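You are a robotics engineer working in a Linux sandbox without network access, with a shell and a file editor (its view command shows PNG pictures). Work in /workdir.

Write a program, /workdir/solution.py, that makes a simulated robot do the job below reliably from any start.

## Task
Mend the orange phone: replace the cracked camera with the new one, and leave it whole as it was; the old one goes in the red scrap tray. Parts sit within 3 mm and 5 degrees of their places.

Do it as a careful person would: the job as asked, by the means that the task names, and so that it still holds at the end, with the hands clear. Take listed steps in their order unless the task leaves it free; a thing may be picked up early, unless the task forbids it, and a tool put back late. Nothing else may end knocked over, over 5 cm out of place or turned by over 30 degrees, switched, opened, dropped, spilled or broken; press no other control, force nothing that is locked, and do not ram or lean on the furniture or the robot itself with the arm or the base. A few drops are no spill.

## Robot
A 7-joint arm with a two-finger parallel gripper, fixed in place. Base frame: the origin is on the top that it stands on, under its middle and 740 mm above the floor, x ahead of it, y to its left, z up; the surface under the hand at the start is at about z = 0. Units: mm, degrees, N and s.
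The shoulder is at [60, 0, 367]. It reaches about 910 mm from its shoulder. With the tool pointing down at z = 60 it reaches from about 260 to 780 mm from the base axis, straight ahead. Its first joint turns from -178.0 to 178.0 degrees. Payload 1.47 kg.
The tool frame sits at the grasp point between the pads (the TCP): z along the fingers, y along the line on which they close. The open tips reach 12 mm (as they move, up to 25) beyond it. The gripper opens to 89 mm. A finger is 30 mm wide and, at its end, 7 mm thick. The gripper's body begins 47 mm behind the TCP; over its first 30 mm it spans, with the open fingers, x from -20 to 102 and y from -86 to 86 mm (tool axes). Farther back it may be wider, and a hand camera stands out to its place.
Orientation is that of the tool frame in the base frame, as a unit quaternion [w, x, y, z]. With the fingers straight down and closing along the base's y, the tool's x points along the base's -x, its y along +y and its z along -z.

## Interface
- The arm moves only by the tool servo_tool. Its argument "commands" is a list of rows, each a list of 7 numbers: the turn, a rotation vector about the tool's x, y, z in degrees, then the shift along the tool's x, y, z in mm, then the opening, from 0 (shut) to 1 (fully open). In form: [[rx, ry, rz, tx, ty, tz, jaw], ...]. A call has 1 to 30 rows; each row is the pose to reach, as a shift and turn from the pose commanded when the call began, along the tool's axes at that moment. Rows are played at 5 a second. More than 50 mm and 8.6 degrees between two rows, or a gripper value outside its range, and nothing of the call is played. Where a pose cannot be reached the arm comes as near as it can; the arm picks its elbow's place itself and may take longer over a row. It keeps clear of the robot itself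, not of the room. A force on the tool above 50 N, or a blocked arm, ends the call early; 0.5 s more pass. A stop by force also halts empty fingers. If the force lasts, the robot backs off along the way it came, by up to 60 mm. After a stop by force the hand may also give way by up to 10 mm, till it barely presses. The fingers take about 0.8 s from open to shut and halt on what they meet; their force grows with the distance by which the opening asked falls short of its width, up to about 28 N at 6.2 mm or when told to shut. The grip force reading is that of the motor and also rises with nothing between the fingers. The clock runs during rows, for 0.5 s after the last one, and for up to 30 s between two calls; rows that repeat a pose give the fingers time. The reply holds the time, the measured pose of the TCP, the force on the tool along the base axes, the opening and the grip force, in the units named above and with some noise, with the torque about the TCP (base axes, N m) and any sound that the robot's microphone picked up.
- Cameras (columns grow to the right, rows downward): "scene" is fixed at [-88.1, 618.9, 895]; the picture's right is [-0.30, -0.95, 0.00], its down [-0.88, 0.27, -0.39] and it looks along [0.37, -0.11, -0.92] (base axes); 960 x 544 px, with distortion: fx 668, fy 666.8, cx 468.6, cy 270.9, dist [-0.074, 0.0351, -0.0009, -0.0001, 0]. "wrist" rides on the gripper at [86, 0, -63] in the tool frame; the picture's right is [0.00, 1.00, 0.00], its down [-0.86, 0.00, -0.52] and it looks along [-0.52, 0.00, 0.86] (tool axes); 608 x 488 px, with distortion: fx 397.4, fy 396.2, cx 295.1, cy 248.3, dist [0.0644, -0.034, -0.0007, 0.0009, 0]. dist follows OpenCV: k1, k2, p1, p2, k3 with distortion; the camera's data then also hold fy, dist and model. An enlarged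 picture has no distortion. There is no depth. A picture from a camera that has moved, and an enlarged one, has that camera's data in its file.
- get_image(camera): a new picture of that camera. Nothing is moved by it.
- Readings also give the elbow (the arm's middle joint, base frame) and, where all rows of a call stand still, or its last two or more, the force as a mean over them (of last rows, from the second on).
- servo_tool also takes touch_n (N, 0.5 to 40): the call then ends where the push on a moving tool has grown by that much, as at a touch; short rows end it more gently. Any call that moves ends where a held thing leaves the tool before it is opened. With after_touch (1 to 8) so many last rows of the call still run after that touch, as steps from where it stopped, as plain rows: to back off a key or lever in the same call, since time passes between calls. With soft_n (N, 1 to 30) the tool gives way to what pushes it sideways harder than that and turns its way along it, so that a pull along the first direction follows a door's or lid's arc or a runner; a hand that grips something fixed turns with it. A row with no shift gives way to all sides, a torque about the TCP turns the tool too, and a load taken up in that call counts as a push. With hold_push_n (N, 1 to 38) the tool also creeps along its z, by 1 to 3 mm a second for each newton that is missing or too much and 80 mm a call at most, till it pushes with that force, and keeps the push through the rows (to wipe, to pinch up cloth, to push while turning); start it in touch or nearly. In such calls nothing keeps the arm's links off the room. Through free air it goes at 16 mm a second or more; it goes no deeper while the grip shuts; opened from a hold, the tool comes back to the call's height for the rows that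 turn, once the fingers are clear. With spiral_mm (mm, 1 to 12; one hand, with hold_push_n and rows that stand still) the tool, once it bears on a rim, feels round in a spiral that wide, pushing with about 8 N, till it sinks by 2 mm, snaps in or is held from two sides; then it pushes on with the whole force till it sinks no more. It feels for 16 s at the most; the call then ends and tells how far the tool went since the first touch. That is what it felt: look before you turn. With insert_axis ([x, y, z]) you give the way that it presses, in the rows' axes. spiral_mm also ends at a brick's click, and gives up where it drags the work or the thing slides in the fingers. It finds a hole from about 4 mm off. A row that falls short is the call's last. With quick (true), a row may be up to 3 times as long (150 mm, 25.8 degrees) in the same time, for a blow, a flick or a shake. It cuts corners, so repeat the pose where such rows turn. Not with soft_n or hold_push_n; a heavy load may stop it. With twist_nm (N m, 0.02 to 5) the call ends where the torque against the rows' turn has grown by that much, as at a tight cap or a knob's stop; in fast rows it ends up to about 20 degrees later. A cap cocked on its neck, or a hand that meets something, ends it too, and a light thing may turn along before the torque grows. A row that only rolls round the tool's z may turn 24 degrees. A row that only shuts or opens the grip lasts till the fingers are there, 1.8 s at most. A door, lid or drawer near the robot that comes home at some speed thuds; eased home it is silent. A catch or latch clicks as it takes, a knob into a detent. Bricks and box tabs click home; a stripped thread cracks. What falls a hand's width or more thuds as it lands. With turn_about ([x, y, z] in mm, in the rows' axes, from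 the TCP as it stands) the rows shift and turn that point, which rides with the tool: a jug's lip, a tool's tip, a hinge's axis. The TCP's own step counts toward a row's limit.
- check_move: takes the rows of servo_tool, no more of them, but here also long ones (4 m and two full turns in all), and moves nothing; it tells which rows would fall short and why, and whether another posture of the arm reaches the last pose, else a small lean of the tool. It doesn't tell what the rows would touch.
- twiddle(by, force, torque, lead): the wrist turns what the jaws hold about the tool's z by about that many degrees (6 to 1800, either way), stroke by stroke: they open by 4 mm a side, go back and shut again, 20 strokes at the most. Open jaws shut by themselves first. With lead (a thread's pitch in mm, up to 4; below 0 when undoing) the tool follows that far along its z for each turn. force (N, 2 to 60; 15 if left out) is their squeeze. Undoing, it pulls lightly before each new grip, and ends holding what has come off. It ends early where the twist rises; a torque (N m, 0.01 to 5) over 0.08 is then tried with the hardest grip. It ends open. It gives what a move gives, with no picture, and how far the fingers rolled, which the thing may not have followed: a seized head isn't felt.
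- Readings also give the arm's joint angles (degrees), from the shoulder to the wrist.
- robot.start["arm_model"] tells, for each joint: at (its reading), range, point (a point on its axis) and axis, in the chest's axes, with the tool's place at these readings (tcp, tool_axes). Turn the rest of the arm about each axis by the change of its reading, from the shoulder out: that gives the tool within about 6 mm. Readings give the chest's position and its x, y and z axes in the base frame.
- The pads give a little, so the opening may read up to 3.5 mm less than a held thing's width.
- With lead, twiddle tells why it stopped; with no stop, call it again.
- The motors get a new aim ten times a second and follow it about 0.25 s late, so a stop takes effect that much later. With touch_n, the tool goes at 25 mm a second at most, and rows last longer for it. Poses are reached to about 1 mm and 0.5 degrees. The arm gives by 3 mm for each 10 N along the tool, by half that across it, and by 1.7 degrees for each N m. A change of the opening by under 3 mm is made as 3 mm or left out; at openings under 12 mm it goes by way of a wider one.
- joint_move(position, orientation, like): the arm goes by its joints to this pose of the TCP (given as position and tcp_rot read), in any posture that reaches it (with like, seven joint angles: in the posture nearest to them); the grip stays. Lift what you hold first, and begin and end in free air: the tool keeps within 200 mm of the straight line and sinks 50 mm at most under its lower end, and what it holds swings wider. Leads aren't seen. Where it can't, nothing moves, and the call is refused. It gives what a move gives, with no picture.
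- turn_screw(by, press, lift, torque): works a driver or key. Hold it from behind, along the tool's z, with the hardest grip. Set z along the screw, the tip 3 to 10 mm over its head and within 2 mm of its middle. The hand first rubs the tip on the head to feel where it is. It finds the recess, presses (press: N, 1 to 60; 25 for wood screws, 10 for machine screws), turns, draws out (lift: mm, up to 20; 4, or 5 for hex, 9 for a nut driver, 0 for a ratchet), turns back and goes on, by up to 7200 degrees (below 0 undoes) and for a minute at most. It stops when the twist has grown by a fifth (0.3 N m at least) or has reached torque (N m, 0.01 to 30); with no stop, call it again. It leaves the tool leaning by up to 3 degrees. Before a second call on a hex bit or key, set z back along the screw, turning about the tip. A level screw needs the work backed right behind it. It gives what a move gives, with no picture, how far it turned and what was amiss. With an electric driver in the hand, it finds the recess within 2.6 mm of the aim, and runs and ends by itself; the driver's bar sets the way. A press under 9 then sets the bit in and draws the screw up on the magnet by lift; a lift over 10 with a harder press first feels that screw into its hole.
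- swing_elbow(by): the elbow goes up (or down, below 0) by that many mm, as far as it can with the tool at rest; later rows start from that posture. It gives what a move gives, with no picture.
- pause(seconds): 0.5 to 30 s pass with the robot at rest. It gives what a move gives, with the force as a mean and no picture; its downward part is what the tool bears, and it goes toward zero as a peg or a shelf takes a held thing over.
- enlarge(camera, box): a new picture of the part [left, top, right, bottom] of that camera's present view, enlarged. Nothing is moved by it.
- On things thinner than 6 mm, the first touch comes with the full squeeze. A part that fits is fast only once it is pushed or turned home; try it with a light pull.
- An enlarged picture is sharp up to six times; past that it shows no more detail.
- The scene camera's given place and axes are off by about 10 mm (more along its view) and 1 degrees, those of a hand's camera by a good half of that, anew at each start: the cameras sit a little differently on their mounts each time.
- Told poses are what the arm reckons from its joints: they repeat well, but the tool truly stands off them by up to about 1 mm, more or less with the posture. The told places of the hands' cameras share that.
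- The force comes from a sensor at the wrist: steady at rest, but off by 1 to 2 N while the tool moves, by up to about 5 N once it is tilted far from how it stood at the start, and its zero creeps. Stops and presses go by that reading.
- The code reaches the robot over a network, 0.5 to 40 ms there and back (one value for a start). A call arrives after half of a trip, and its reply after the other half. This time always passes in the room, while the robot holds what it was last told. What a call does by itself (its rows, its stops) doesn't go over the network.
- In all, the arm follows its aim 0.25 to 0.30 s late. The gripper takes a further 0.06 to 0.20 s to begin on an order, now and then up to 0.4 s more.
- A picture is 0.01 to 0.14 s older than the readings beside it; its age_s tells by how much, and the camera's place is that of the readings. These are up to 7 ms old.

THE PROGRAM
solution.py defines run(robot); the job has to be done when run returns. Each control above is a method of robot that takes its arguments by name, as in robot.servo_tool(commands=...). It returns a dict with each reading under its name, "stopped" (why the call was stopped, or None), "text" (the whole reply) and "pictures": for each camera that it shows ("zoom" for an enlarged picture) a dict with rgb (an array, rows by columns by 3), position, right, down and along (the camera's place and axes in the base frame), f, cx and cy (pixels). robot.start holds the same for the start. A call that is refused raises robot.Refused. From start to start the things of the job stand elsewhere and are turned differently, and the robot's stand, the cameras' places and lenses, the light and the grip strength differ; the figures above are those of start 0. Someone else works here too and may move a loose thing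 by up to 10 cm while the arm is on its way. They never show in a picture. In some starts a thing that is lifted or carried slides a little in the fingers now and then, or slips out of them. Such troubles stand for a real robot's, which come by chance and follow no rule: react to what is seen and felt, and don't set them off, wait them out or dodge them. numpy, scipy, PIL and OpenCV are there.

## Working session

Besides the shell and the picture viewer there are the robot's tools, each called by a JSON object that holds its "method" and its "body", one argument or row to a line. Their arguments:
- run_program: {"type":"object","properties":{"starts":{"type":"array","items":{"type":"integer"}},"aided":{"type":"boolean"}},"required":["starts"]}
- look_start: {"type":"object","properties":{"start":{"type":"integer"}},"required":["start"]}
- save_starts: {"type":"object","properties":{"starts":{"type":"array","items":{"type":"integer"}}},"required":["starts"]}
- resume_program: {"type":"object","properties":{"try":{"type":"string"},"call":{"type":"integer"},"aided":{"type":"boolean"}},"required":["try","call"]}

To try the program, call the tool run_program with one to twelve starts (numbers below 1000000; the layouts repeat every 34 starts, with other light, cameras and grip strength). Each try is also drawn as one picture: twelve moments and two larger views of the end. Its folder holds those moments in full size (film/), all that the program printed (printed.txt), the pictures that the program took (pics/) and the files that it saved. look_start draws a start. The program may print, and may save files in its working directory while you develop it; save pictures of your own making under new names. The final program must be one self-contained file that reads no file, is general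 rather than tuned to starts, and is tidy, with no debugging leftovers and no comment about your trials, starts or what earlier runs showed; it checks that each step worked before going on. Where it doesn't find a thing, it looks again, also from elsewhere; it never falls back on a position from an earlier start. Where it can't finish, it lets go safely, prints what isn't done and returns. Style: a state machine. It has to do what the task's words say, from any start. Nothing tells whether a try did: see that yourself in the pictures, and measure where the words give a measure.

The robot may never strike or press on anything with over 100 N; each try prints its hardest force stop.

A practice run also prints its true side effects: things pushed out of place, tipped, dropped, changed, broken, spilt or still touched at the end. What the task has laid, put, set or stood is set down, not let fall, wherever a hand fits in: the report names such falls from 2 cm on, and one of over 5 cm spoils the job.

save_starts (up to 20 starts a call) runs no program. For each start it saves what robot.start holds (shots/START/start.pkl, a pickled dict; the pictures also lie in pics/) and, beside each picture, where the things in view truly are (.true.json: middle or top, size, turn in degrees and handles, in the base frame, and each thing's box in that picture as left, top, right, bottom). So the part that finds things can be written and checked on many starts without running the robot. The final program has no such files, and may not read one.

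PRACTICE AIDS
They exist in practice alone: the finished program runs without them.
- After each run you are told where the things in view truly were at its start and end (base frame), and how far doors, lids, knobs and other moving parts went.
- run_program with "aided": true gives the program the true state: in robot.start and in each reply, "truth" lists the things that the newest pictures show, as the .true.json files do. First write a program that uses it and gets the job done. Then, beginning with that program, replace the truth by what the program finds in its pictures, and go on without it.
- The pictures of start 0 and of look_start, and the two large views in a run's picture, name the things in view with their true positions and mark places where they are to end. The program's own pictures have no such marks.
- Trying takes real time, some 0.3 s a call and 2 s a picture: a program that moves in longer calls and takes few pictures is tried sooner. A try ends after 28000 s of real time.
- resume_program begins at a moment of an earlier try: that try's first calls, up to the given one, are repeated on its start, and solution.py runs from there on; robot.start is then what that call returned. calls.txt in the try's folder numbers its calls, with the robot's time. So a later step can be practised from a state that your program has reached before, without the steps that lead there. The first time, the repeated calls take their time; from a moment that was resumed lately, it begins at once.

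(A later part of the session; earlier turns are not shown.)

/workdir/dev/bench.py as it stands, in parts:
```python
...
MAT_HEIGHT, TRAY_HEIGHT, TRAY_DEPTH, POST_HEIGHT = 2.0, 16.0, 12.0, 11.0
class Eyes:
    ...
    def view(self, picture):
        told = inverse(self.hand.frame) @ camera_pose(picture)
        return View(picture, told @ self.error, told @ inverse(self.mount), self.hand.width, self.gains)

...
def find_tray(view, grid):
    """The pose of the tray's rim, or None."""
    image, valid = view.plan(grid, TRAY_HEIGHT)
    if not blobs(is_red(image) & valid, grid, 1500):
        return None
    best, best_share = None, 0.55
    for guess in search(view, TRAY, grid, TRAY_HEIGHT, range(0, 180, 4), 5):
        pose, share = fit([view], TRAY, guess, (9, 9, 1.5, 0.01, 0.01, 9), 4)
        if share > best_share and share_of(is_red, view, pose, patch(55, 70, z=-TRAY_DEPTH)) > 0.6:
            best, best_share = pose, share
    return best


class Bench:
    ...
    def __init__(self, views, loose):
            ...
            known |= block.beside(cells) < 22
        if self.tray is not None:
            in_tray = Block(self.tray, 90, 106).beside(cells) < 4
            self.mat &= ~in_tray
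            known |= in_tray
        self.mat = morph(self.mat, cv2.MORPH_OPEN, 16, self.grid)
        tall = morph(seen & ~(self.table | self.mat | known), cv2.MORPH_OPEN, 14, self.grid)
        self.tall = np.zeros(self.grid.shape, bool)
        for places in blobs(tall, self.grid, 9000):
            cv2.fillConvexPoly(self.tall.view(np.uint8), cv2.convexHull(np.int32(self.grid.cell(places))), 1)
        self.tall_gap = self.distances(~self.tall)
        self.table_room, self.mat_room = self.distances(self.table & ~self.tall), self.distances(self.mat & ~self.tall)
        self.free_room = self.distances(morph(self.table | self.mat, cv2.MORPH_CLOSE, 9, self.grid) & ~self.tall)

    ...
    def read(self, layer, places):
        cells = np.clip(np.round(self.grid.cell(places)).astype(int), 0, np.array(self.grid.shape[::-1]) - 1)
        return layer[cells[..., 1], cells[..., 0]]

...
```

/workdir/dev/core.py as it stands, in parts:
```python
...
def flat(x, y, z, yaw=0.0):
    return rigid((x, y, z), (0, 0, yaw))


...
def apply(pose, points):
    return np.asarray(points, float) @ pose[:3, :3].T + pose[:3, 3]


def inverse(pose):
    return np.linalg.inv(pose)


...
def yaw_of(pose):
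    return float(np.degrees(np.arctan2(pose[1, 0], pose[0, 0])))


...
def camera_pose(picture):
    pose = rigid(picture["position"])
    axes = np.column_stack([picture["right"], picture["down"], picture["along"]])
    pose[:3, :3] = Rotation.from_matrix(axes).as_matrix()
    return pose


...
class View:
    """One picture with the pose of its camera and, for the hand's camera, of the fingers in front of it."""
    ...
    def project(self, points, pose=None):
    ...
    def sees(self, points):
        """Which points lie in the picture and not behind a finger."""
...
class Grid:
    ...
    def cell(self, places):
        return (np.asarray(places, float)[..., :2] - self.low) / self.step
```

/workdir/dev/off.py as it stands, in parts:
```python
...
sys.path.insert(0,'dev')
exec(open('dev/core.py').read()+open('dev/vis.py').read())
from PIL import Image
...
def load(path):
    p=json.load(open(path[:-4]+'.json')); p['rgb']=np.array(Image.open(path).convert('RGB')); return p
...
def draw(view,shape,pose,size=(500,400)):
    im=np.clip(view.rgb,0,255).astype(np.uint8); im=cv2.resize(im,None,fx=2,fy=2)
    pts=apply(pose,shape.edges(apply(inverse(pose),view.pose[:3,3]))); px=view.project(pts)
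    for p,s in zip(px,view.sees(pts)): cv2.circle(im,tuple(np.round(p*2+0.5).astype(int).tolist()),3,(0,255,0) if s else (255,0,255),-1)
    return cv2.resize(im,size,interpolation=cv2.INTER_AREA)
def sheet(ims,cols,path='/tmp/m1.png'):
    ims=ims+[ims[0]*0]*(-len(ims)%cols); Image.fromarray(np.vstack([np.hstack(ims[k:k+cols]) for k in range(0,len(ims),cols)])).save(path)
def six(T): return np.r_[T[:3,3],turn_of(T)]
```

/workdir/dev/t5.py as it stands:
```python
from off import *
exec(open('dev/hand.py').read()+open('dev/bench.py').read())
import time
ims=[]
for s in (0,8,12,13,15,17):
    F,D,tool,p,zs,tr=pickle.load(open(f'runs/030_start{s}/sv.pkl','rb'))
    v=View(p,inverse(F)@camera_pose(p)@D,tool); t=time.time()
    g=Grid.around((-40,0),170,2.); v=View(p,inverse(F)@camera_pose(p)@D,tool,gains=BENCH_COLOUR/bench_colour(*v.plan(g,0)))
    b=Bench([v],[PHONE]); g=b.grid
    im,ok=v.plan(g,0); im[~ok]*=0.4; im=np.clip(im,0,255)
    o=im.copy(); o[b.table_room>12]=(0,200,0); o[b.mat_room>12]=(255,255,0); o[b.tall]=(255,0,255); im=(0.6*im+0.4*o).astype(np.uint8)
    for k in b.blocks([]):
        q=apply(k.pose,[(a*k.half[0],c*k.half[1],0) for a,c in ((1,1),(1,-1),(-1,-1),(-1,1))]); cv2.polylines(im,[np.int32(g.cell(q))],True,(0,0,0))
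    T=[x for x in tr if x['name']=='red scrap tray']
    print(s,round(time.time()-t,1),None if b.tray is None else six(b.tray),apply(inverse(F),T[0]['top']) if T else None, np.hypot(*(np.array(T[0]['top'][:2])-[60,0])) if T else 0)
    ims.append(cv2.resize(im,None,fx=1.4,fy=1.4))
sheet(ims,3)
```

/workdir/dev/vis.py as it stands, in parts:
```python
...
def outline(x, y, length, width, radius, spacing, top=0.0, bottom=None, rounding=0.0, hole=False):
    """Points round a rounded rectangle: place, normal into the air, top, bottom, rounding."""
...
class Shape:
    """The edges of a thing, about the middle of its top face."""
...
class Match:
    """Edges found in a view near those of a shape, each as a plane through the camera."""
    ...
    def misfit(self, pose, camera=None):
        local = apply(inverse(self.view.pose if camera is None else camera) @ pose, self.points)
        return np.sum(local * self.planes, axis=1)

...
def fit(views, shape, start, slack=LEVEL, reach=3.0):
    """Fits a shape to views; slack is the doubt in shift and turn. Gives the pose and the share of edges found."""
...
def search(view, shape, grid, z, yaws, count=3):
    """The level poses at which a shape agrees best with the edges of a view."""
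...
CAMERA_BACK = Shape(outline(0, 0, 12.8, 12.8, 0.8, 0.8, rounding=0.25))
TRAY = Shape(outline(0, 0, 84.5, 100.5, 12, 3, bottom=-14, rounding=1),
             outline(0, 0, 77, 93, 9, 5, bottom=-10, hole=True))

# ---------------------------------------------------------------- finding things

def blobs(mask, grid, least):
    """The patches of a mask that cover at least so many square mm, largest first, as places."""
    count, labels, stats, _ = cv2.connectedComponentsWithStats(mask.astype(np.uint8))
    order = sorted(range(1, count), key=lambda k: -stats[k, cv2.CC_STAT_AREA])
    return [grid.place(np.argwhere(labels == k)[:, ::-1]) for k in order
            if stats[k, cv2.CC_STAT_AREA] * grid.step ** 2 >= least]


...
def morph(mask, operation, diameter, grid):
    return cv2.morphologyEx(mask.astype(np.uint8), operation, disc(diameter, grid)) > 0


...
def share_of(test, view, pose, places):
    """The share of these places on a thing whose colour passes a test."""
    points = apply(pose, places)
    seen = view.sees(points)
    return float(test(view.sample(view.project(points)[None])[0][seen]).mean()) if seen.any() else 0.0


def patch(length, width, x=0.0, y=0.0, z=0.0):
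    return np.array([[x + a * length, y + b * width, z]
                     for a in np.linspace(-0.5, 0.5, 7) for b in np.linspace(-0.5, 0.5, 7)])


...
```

View /tmp/m1.png

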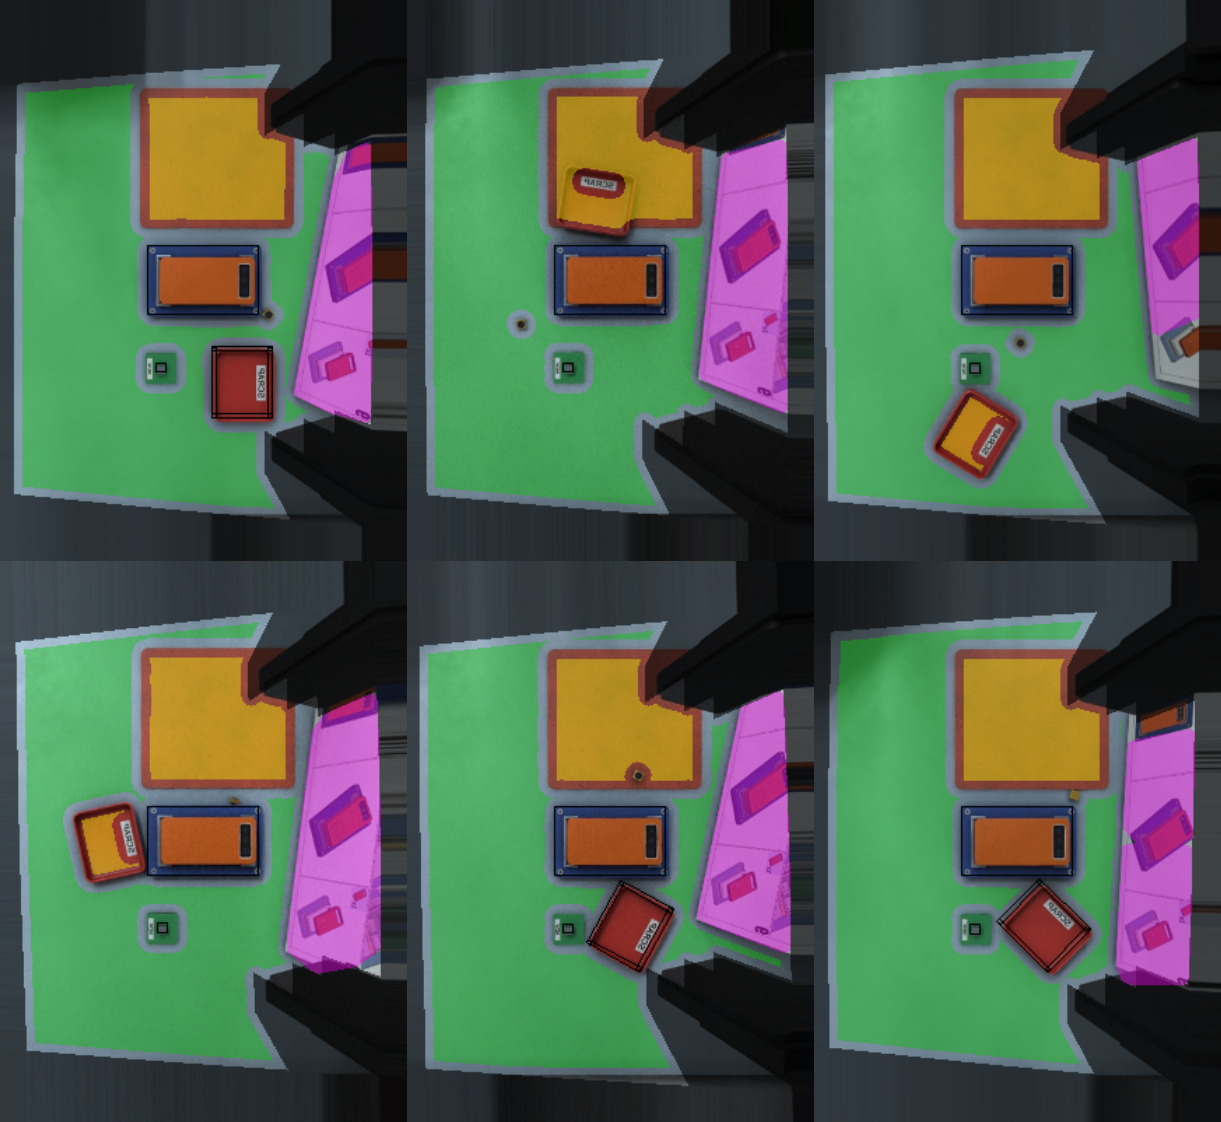

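```bash
cd /workdir && cat > dev/t6.py <<'E'
from off import *
exec(open('dev/hand.py').read()+open('dev/bench.py').read())
ims=[]
for s,yaw in ((0,0),(8,100),(12,35),(13,-10),(15,29),(17,135)):
    F,D,tool,p,zs,tr=pickle.load(open(f'runs/030_start{s}/sv.pkl','rb'))
    T=[x for x in tr if x['name']=='red scrap tray'][0]; c=apply(inverse(F),T['top']); yaw=T['yaw']-yaw_of(F)+90
    P=flat(c[0],c[1],c[2]+12,yaw)
    vs=[View(z,inverse(F)@camera_pose(z)@D,tool) for z in zs]; v=max(vs,key=lambda v:v.sees(apply(P,patch(100,100))).sum())
    px=v.project(apply(P,patch(95,110))); lo=np.maximum(px.min(0),0).astype(int); hi=px.max(0).astype(int)
    im=draw(v,TRAY,P,size=tuple(v.size*2)); im=im[2*lo[1]:2*hi[1],2*lo[0]:2*hi[0]]; ims.append(cv2.resize(im,(460,440)))
    w=View(p,inverse(F)@camera_pose(p)@D,tool)
    for vv in (v,w):
        Q,sh=fit([vv],TRAY,P,(9,9,0.01,0.01,0.01,9),4); print(s,six(inverse(P)@Q),round(sh,2),round(share_of(is_red,vv,Q,patch(55,70,z=-12)),2),end=' | ')
    print(six(P))
sheet(ims,3)
E
python3 dev/t6.py
```

```text
0 [-1.62 -0.71  0.    0.    0.    0.03] 0.53 0.9 | 0 [-2.1  -0.89 -0.    0.    0.    0.09] 0.55 0.9 | [ 55.89 145.1   16.     0.     0.    -0.06]
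8 [-0.4   0.16  0.    0.   -0.    0.  ] 0.62 0.87 | 8 [ 0.22 -0.05  0.   -0.   -0.    0.02] 0.65 0.9 | [ -22.55 -110.45   18.      0.      0.    -80.92]
12 [ 0.14 -0.22 -0.    0.    0.    0.24] 0.44 0.9 | 12 [-0.11 -0.29 -0.    0.    0.    0.31] 0.61 0.9 | [-60.48 212.41  16.     0.     0.    31.04]
13 [ 0.23  0.77 -0.   -0.    0.   -0.64] 0.63 0.89 | 13 [ 0.15 -0.87 -0.   -0.    0.   -0.68] 0.55 0.9 | [-133.38    1.09   16.      0.      0.    -11.83]
15 [ 1.   -1.17 -0.   -0.    0.   -0.22] 0.48 0.9 | 15 [-0.03 -1.48 -0.    0.   -0.   -0.24] 0.63 0.9 | [ 26.98 121.32  16.     0.     0.    28.99]
17 [ 1.41 -1.77  0.    0.    0.    0.35] 0.67 0.9 | 17 [ 1.43 -2.2   0.    0.    0.    0.57] 0.67 0.9 | [ 38.92 123.71  16.     0.     0.   -45.87]
```

View /tmp/m1.png

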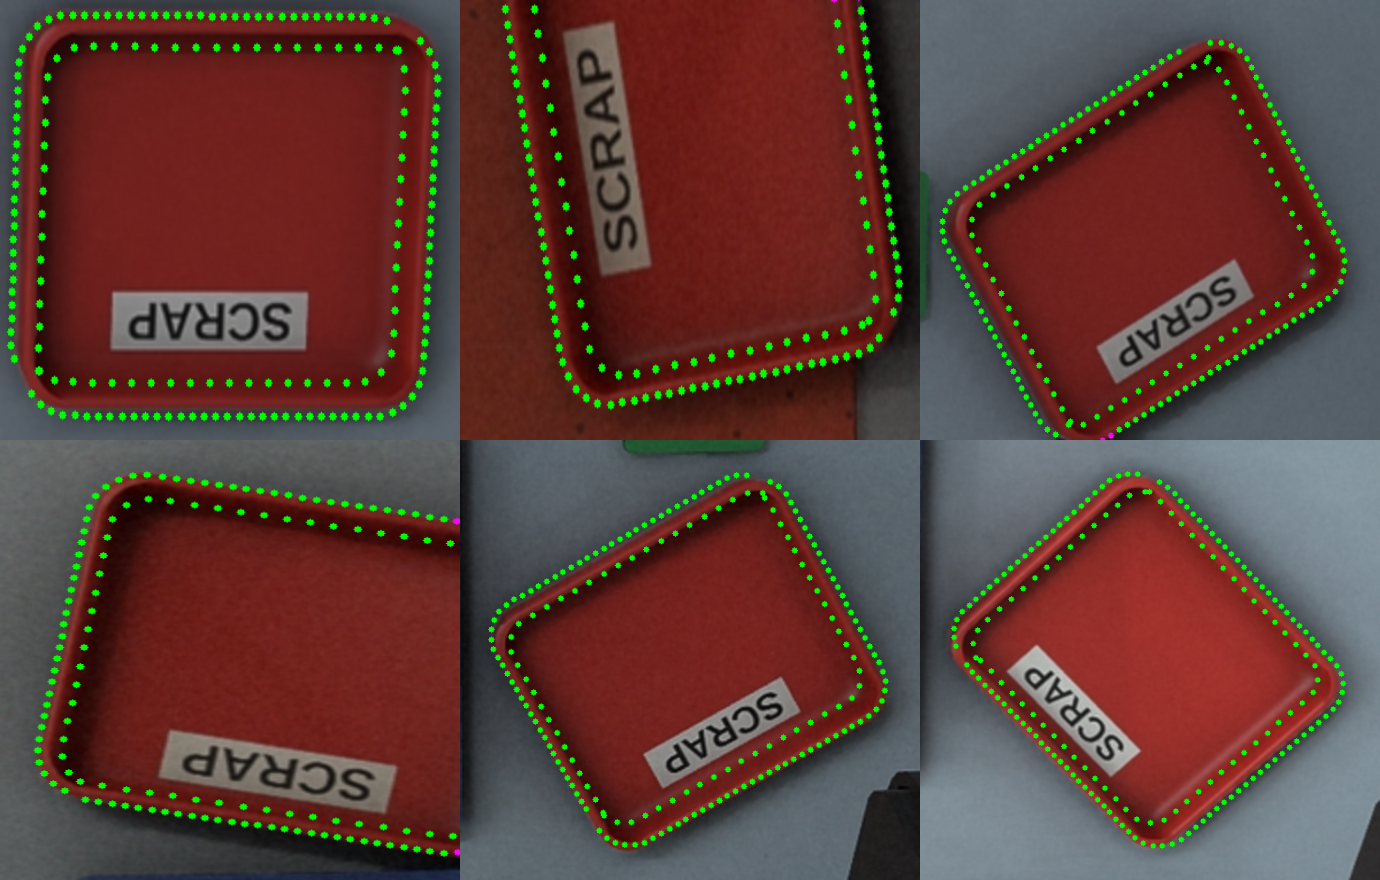

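```bash
cd /workdir && cat > dev/t6.py <<'E'
from off import *
exec(open('dev/hand.py').read()+open('dev/bench.py').read())
from scipy.optimize import minimize
cases=[]
for s in (0,8,12,13,15,17):
    F,D,tool,p,zs,tr=pickle.load(open(f'runs/030_start{s}/sv.pkl','rb'))
    T=[x for x in tr if x['name']=='red scrap tray'][0]; c=apply(inverse(F),T['top']); yaw=T['yaw']-yaw_of(F)+90
    P=flat(c[0],c[1],c[2]+12,yaw)
    vs=[View(z,inverse(F)@camera_pose(z)@D,tool) for z in zs]; v=max(vs,key=lambda v:v.sees(apply(P,patch(100,100))).sum())
    cases.append((v,P,View(p,inverse(F)@camera_pose(p)@D,tool)))
def mk(q): return Shape(outline(0,0,q[0],q[1],q[2],3,bottom=q[3]),outline(q[4],0,q[5],q[6],0,3,top=-12))
def score(q,show=False):
    t=0
    for v,P,w in cases:
        S=mk(q); Q,sh=fit([v],S,P,(9,9,0.01,0.01,0.01,9),3); m=Match(v,S,Q,1.5); t+=np.sum(np.exp(-(m.misfit(Q)/0.5)**2))/m.seen
        if show: print(six(inverse(P)@Q),round(sh,2),round(fit([w],S,P,(9,9,0.01,0.01,0.01,9),4)[1],2))
    return t/6
q=np.array([83.,99,12,-4,25.5,13.5,48]); b=score(q)
for st in (1,0.4):
  for it in range(2):
    for k in range(7):
        for d in (st,-st):
            while True:
                r=q.copy(); r[k]+=d*(3 if k==3 else 1); c=score(r)
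                if c>b: b,q=c,r
                else: break
print(q,b); score(q,True)
E
python3 dev/t6.py
```

```text
[ 81.  100.4  10.4  -4.   25.5  13.1  49. ] 0.7536314637406064
[-0.23 -0.79 -0.   -0.    0.    0.09] 0.95 0.95
[ 0.99  0.06  0.    0.   -0.   -0.02] 0.91 0.82
[ 1.46 -0.52  0.    0.   -0.    0.27] 0.96 0.96
[ 1.72  0.88  0.   -0.    0.   -0.72] 0.72 0.76
[-0.12 -0.46 -0.   -0.    0.   -0.08] 0.66 0.95
[-0.26 -1.98  0.    0.   -0.    0.37] 0.75 0.82
```

```bash
cd /workdir && python3 - <<'E'
s=open('dev/vis.py').read()
a=s.index('TRAY = Shape('); b=s.index('\n\n\n# ---------------------------------------------------------------- finding')
s=s[:a]+'TRAY = Shape(outline(0, 0, 82, 100, 11, 3, bottom=-4), outline(25.5, 0, 13.2, 49, 0, 3, top=-12))'+s[b:]
open('dev/vis.py','w').write(s)
s=open('dev/bench.py').read()
s=s.replace('''    for guess in search(view, TRAY, grid, TRAY_HEIGHT, range(0, 180, 4), 5):
        pose, share = fit([view], TRAY, guess, (9, 9, 1.5, 0.01, 0.01, 9), 4)
''','''    for guess, turn in product(search(view, TRAY, grid, TRAY_HEIGHT, range(0, 180, 4), 5), (0, 180)):
        pose, share = fit([view], TRAY, guess @ flat(0, 0, 0, turn), (9, 9, 0.4, 0.01, 0.01, 9), 4)
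''')
s=s.replace('''        for places in blobs(tall, self.grid, 9000):
            cv2.fillConvexPoly(self.tall.view(np.uint8), cv2.convexHull(np.int32(self.grid.cell(places))), 1)
''','''        for places in blobs(morph(tall, cv2.MORPH_CLOSE, 24, self.grid), self.grid, 9000):
            cv2.drawContours(self.tall.view(np.uint8), [cv2.convexHull(np.int32(self.grid.cell(places)))], 0, 1, -1)
        self.tall |= np.maximum.accumulate(self.tall & (cells[..., 0] > 90), axis=1)
''')
open('dev/bench.py','w').write(s)
E
python3 dev/t5.py
```

```text
0 1.1 [ 55.1  144.06  15.83   0.     0.     0.4 ] [ 55.89 145.1    4.  ] 698.8919802086729
8 0.8 [ -22.2  -110.04   15.67    0.      0.    -81.05] [ -22.55 -110.45    6.  ] 420.7386362101774
12 0.8 [-59.09 212.76  15.9    0.     0.    31.33] [-60.48 212.41   4.  ] 759.0711429108605
13 0.8 [-132.      0.09   16.17   -0.      0.    -12.43] [-133.38    1.09    4.  ] 634.1135544995076
15 0.8 [ 29.47 121.43  14.91  -0.     0.    28.7 ] [ 26.98 121.32   4.  ] 696.8536431705011
17 0.9 [ 37.25 121.87  16.33   0.    -0.   -45.48] [ 38.92 123.71   4.  ] 610.6791301493772
```

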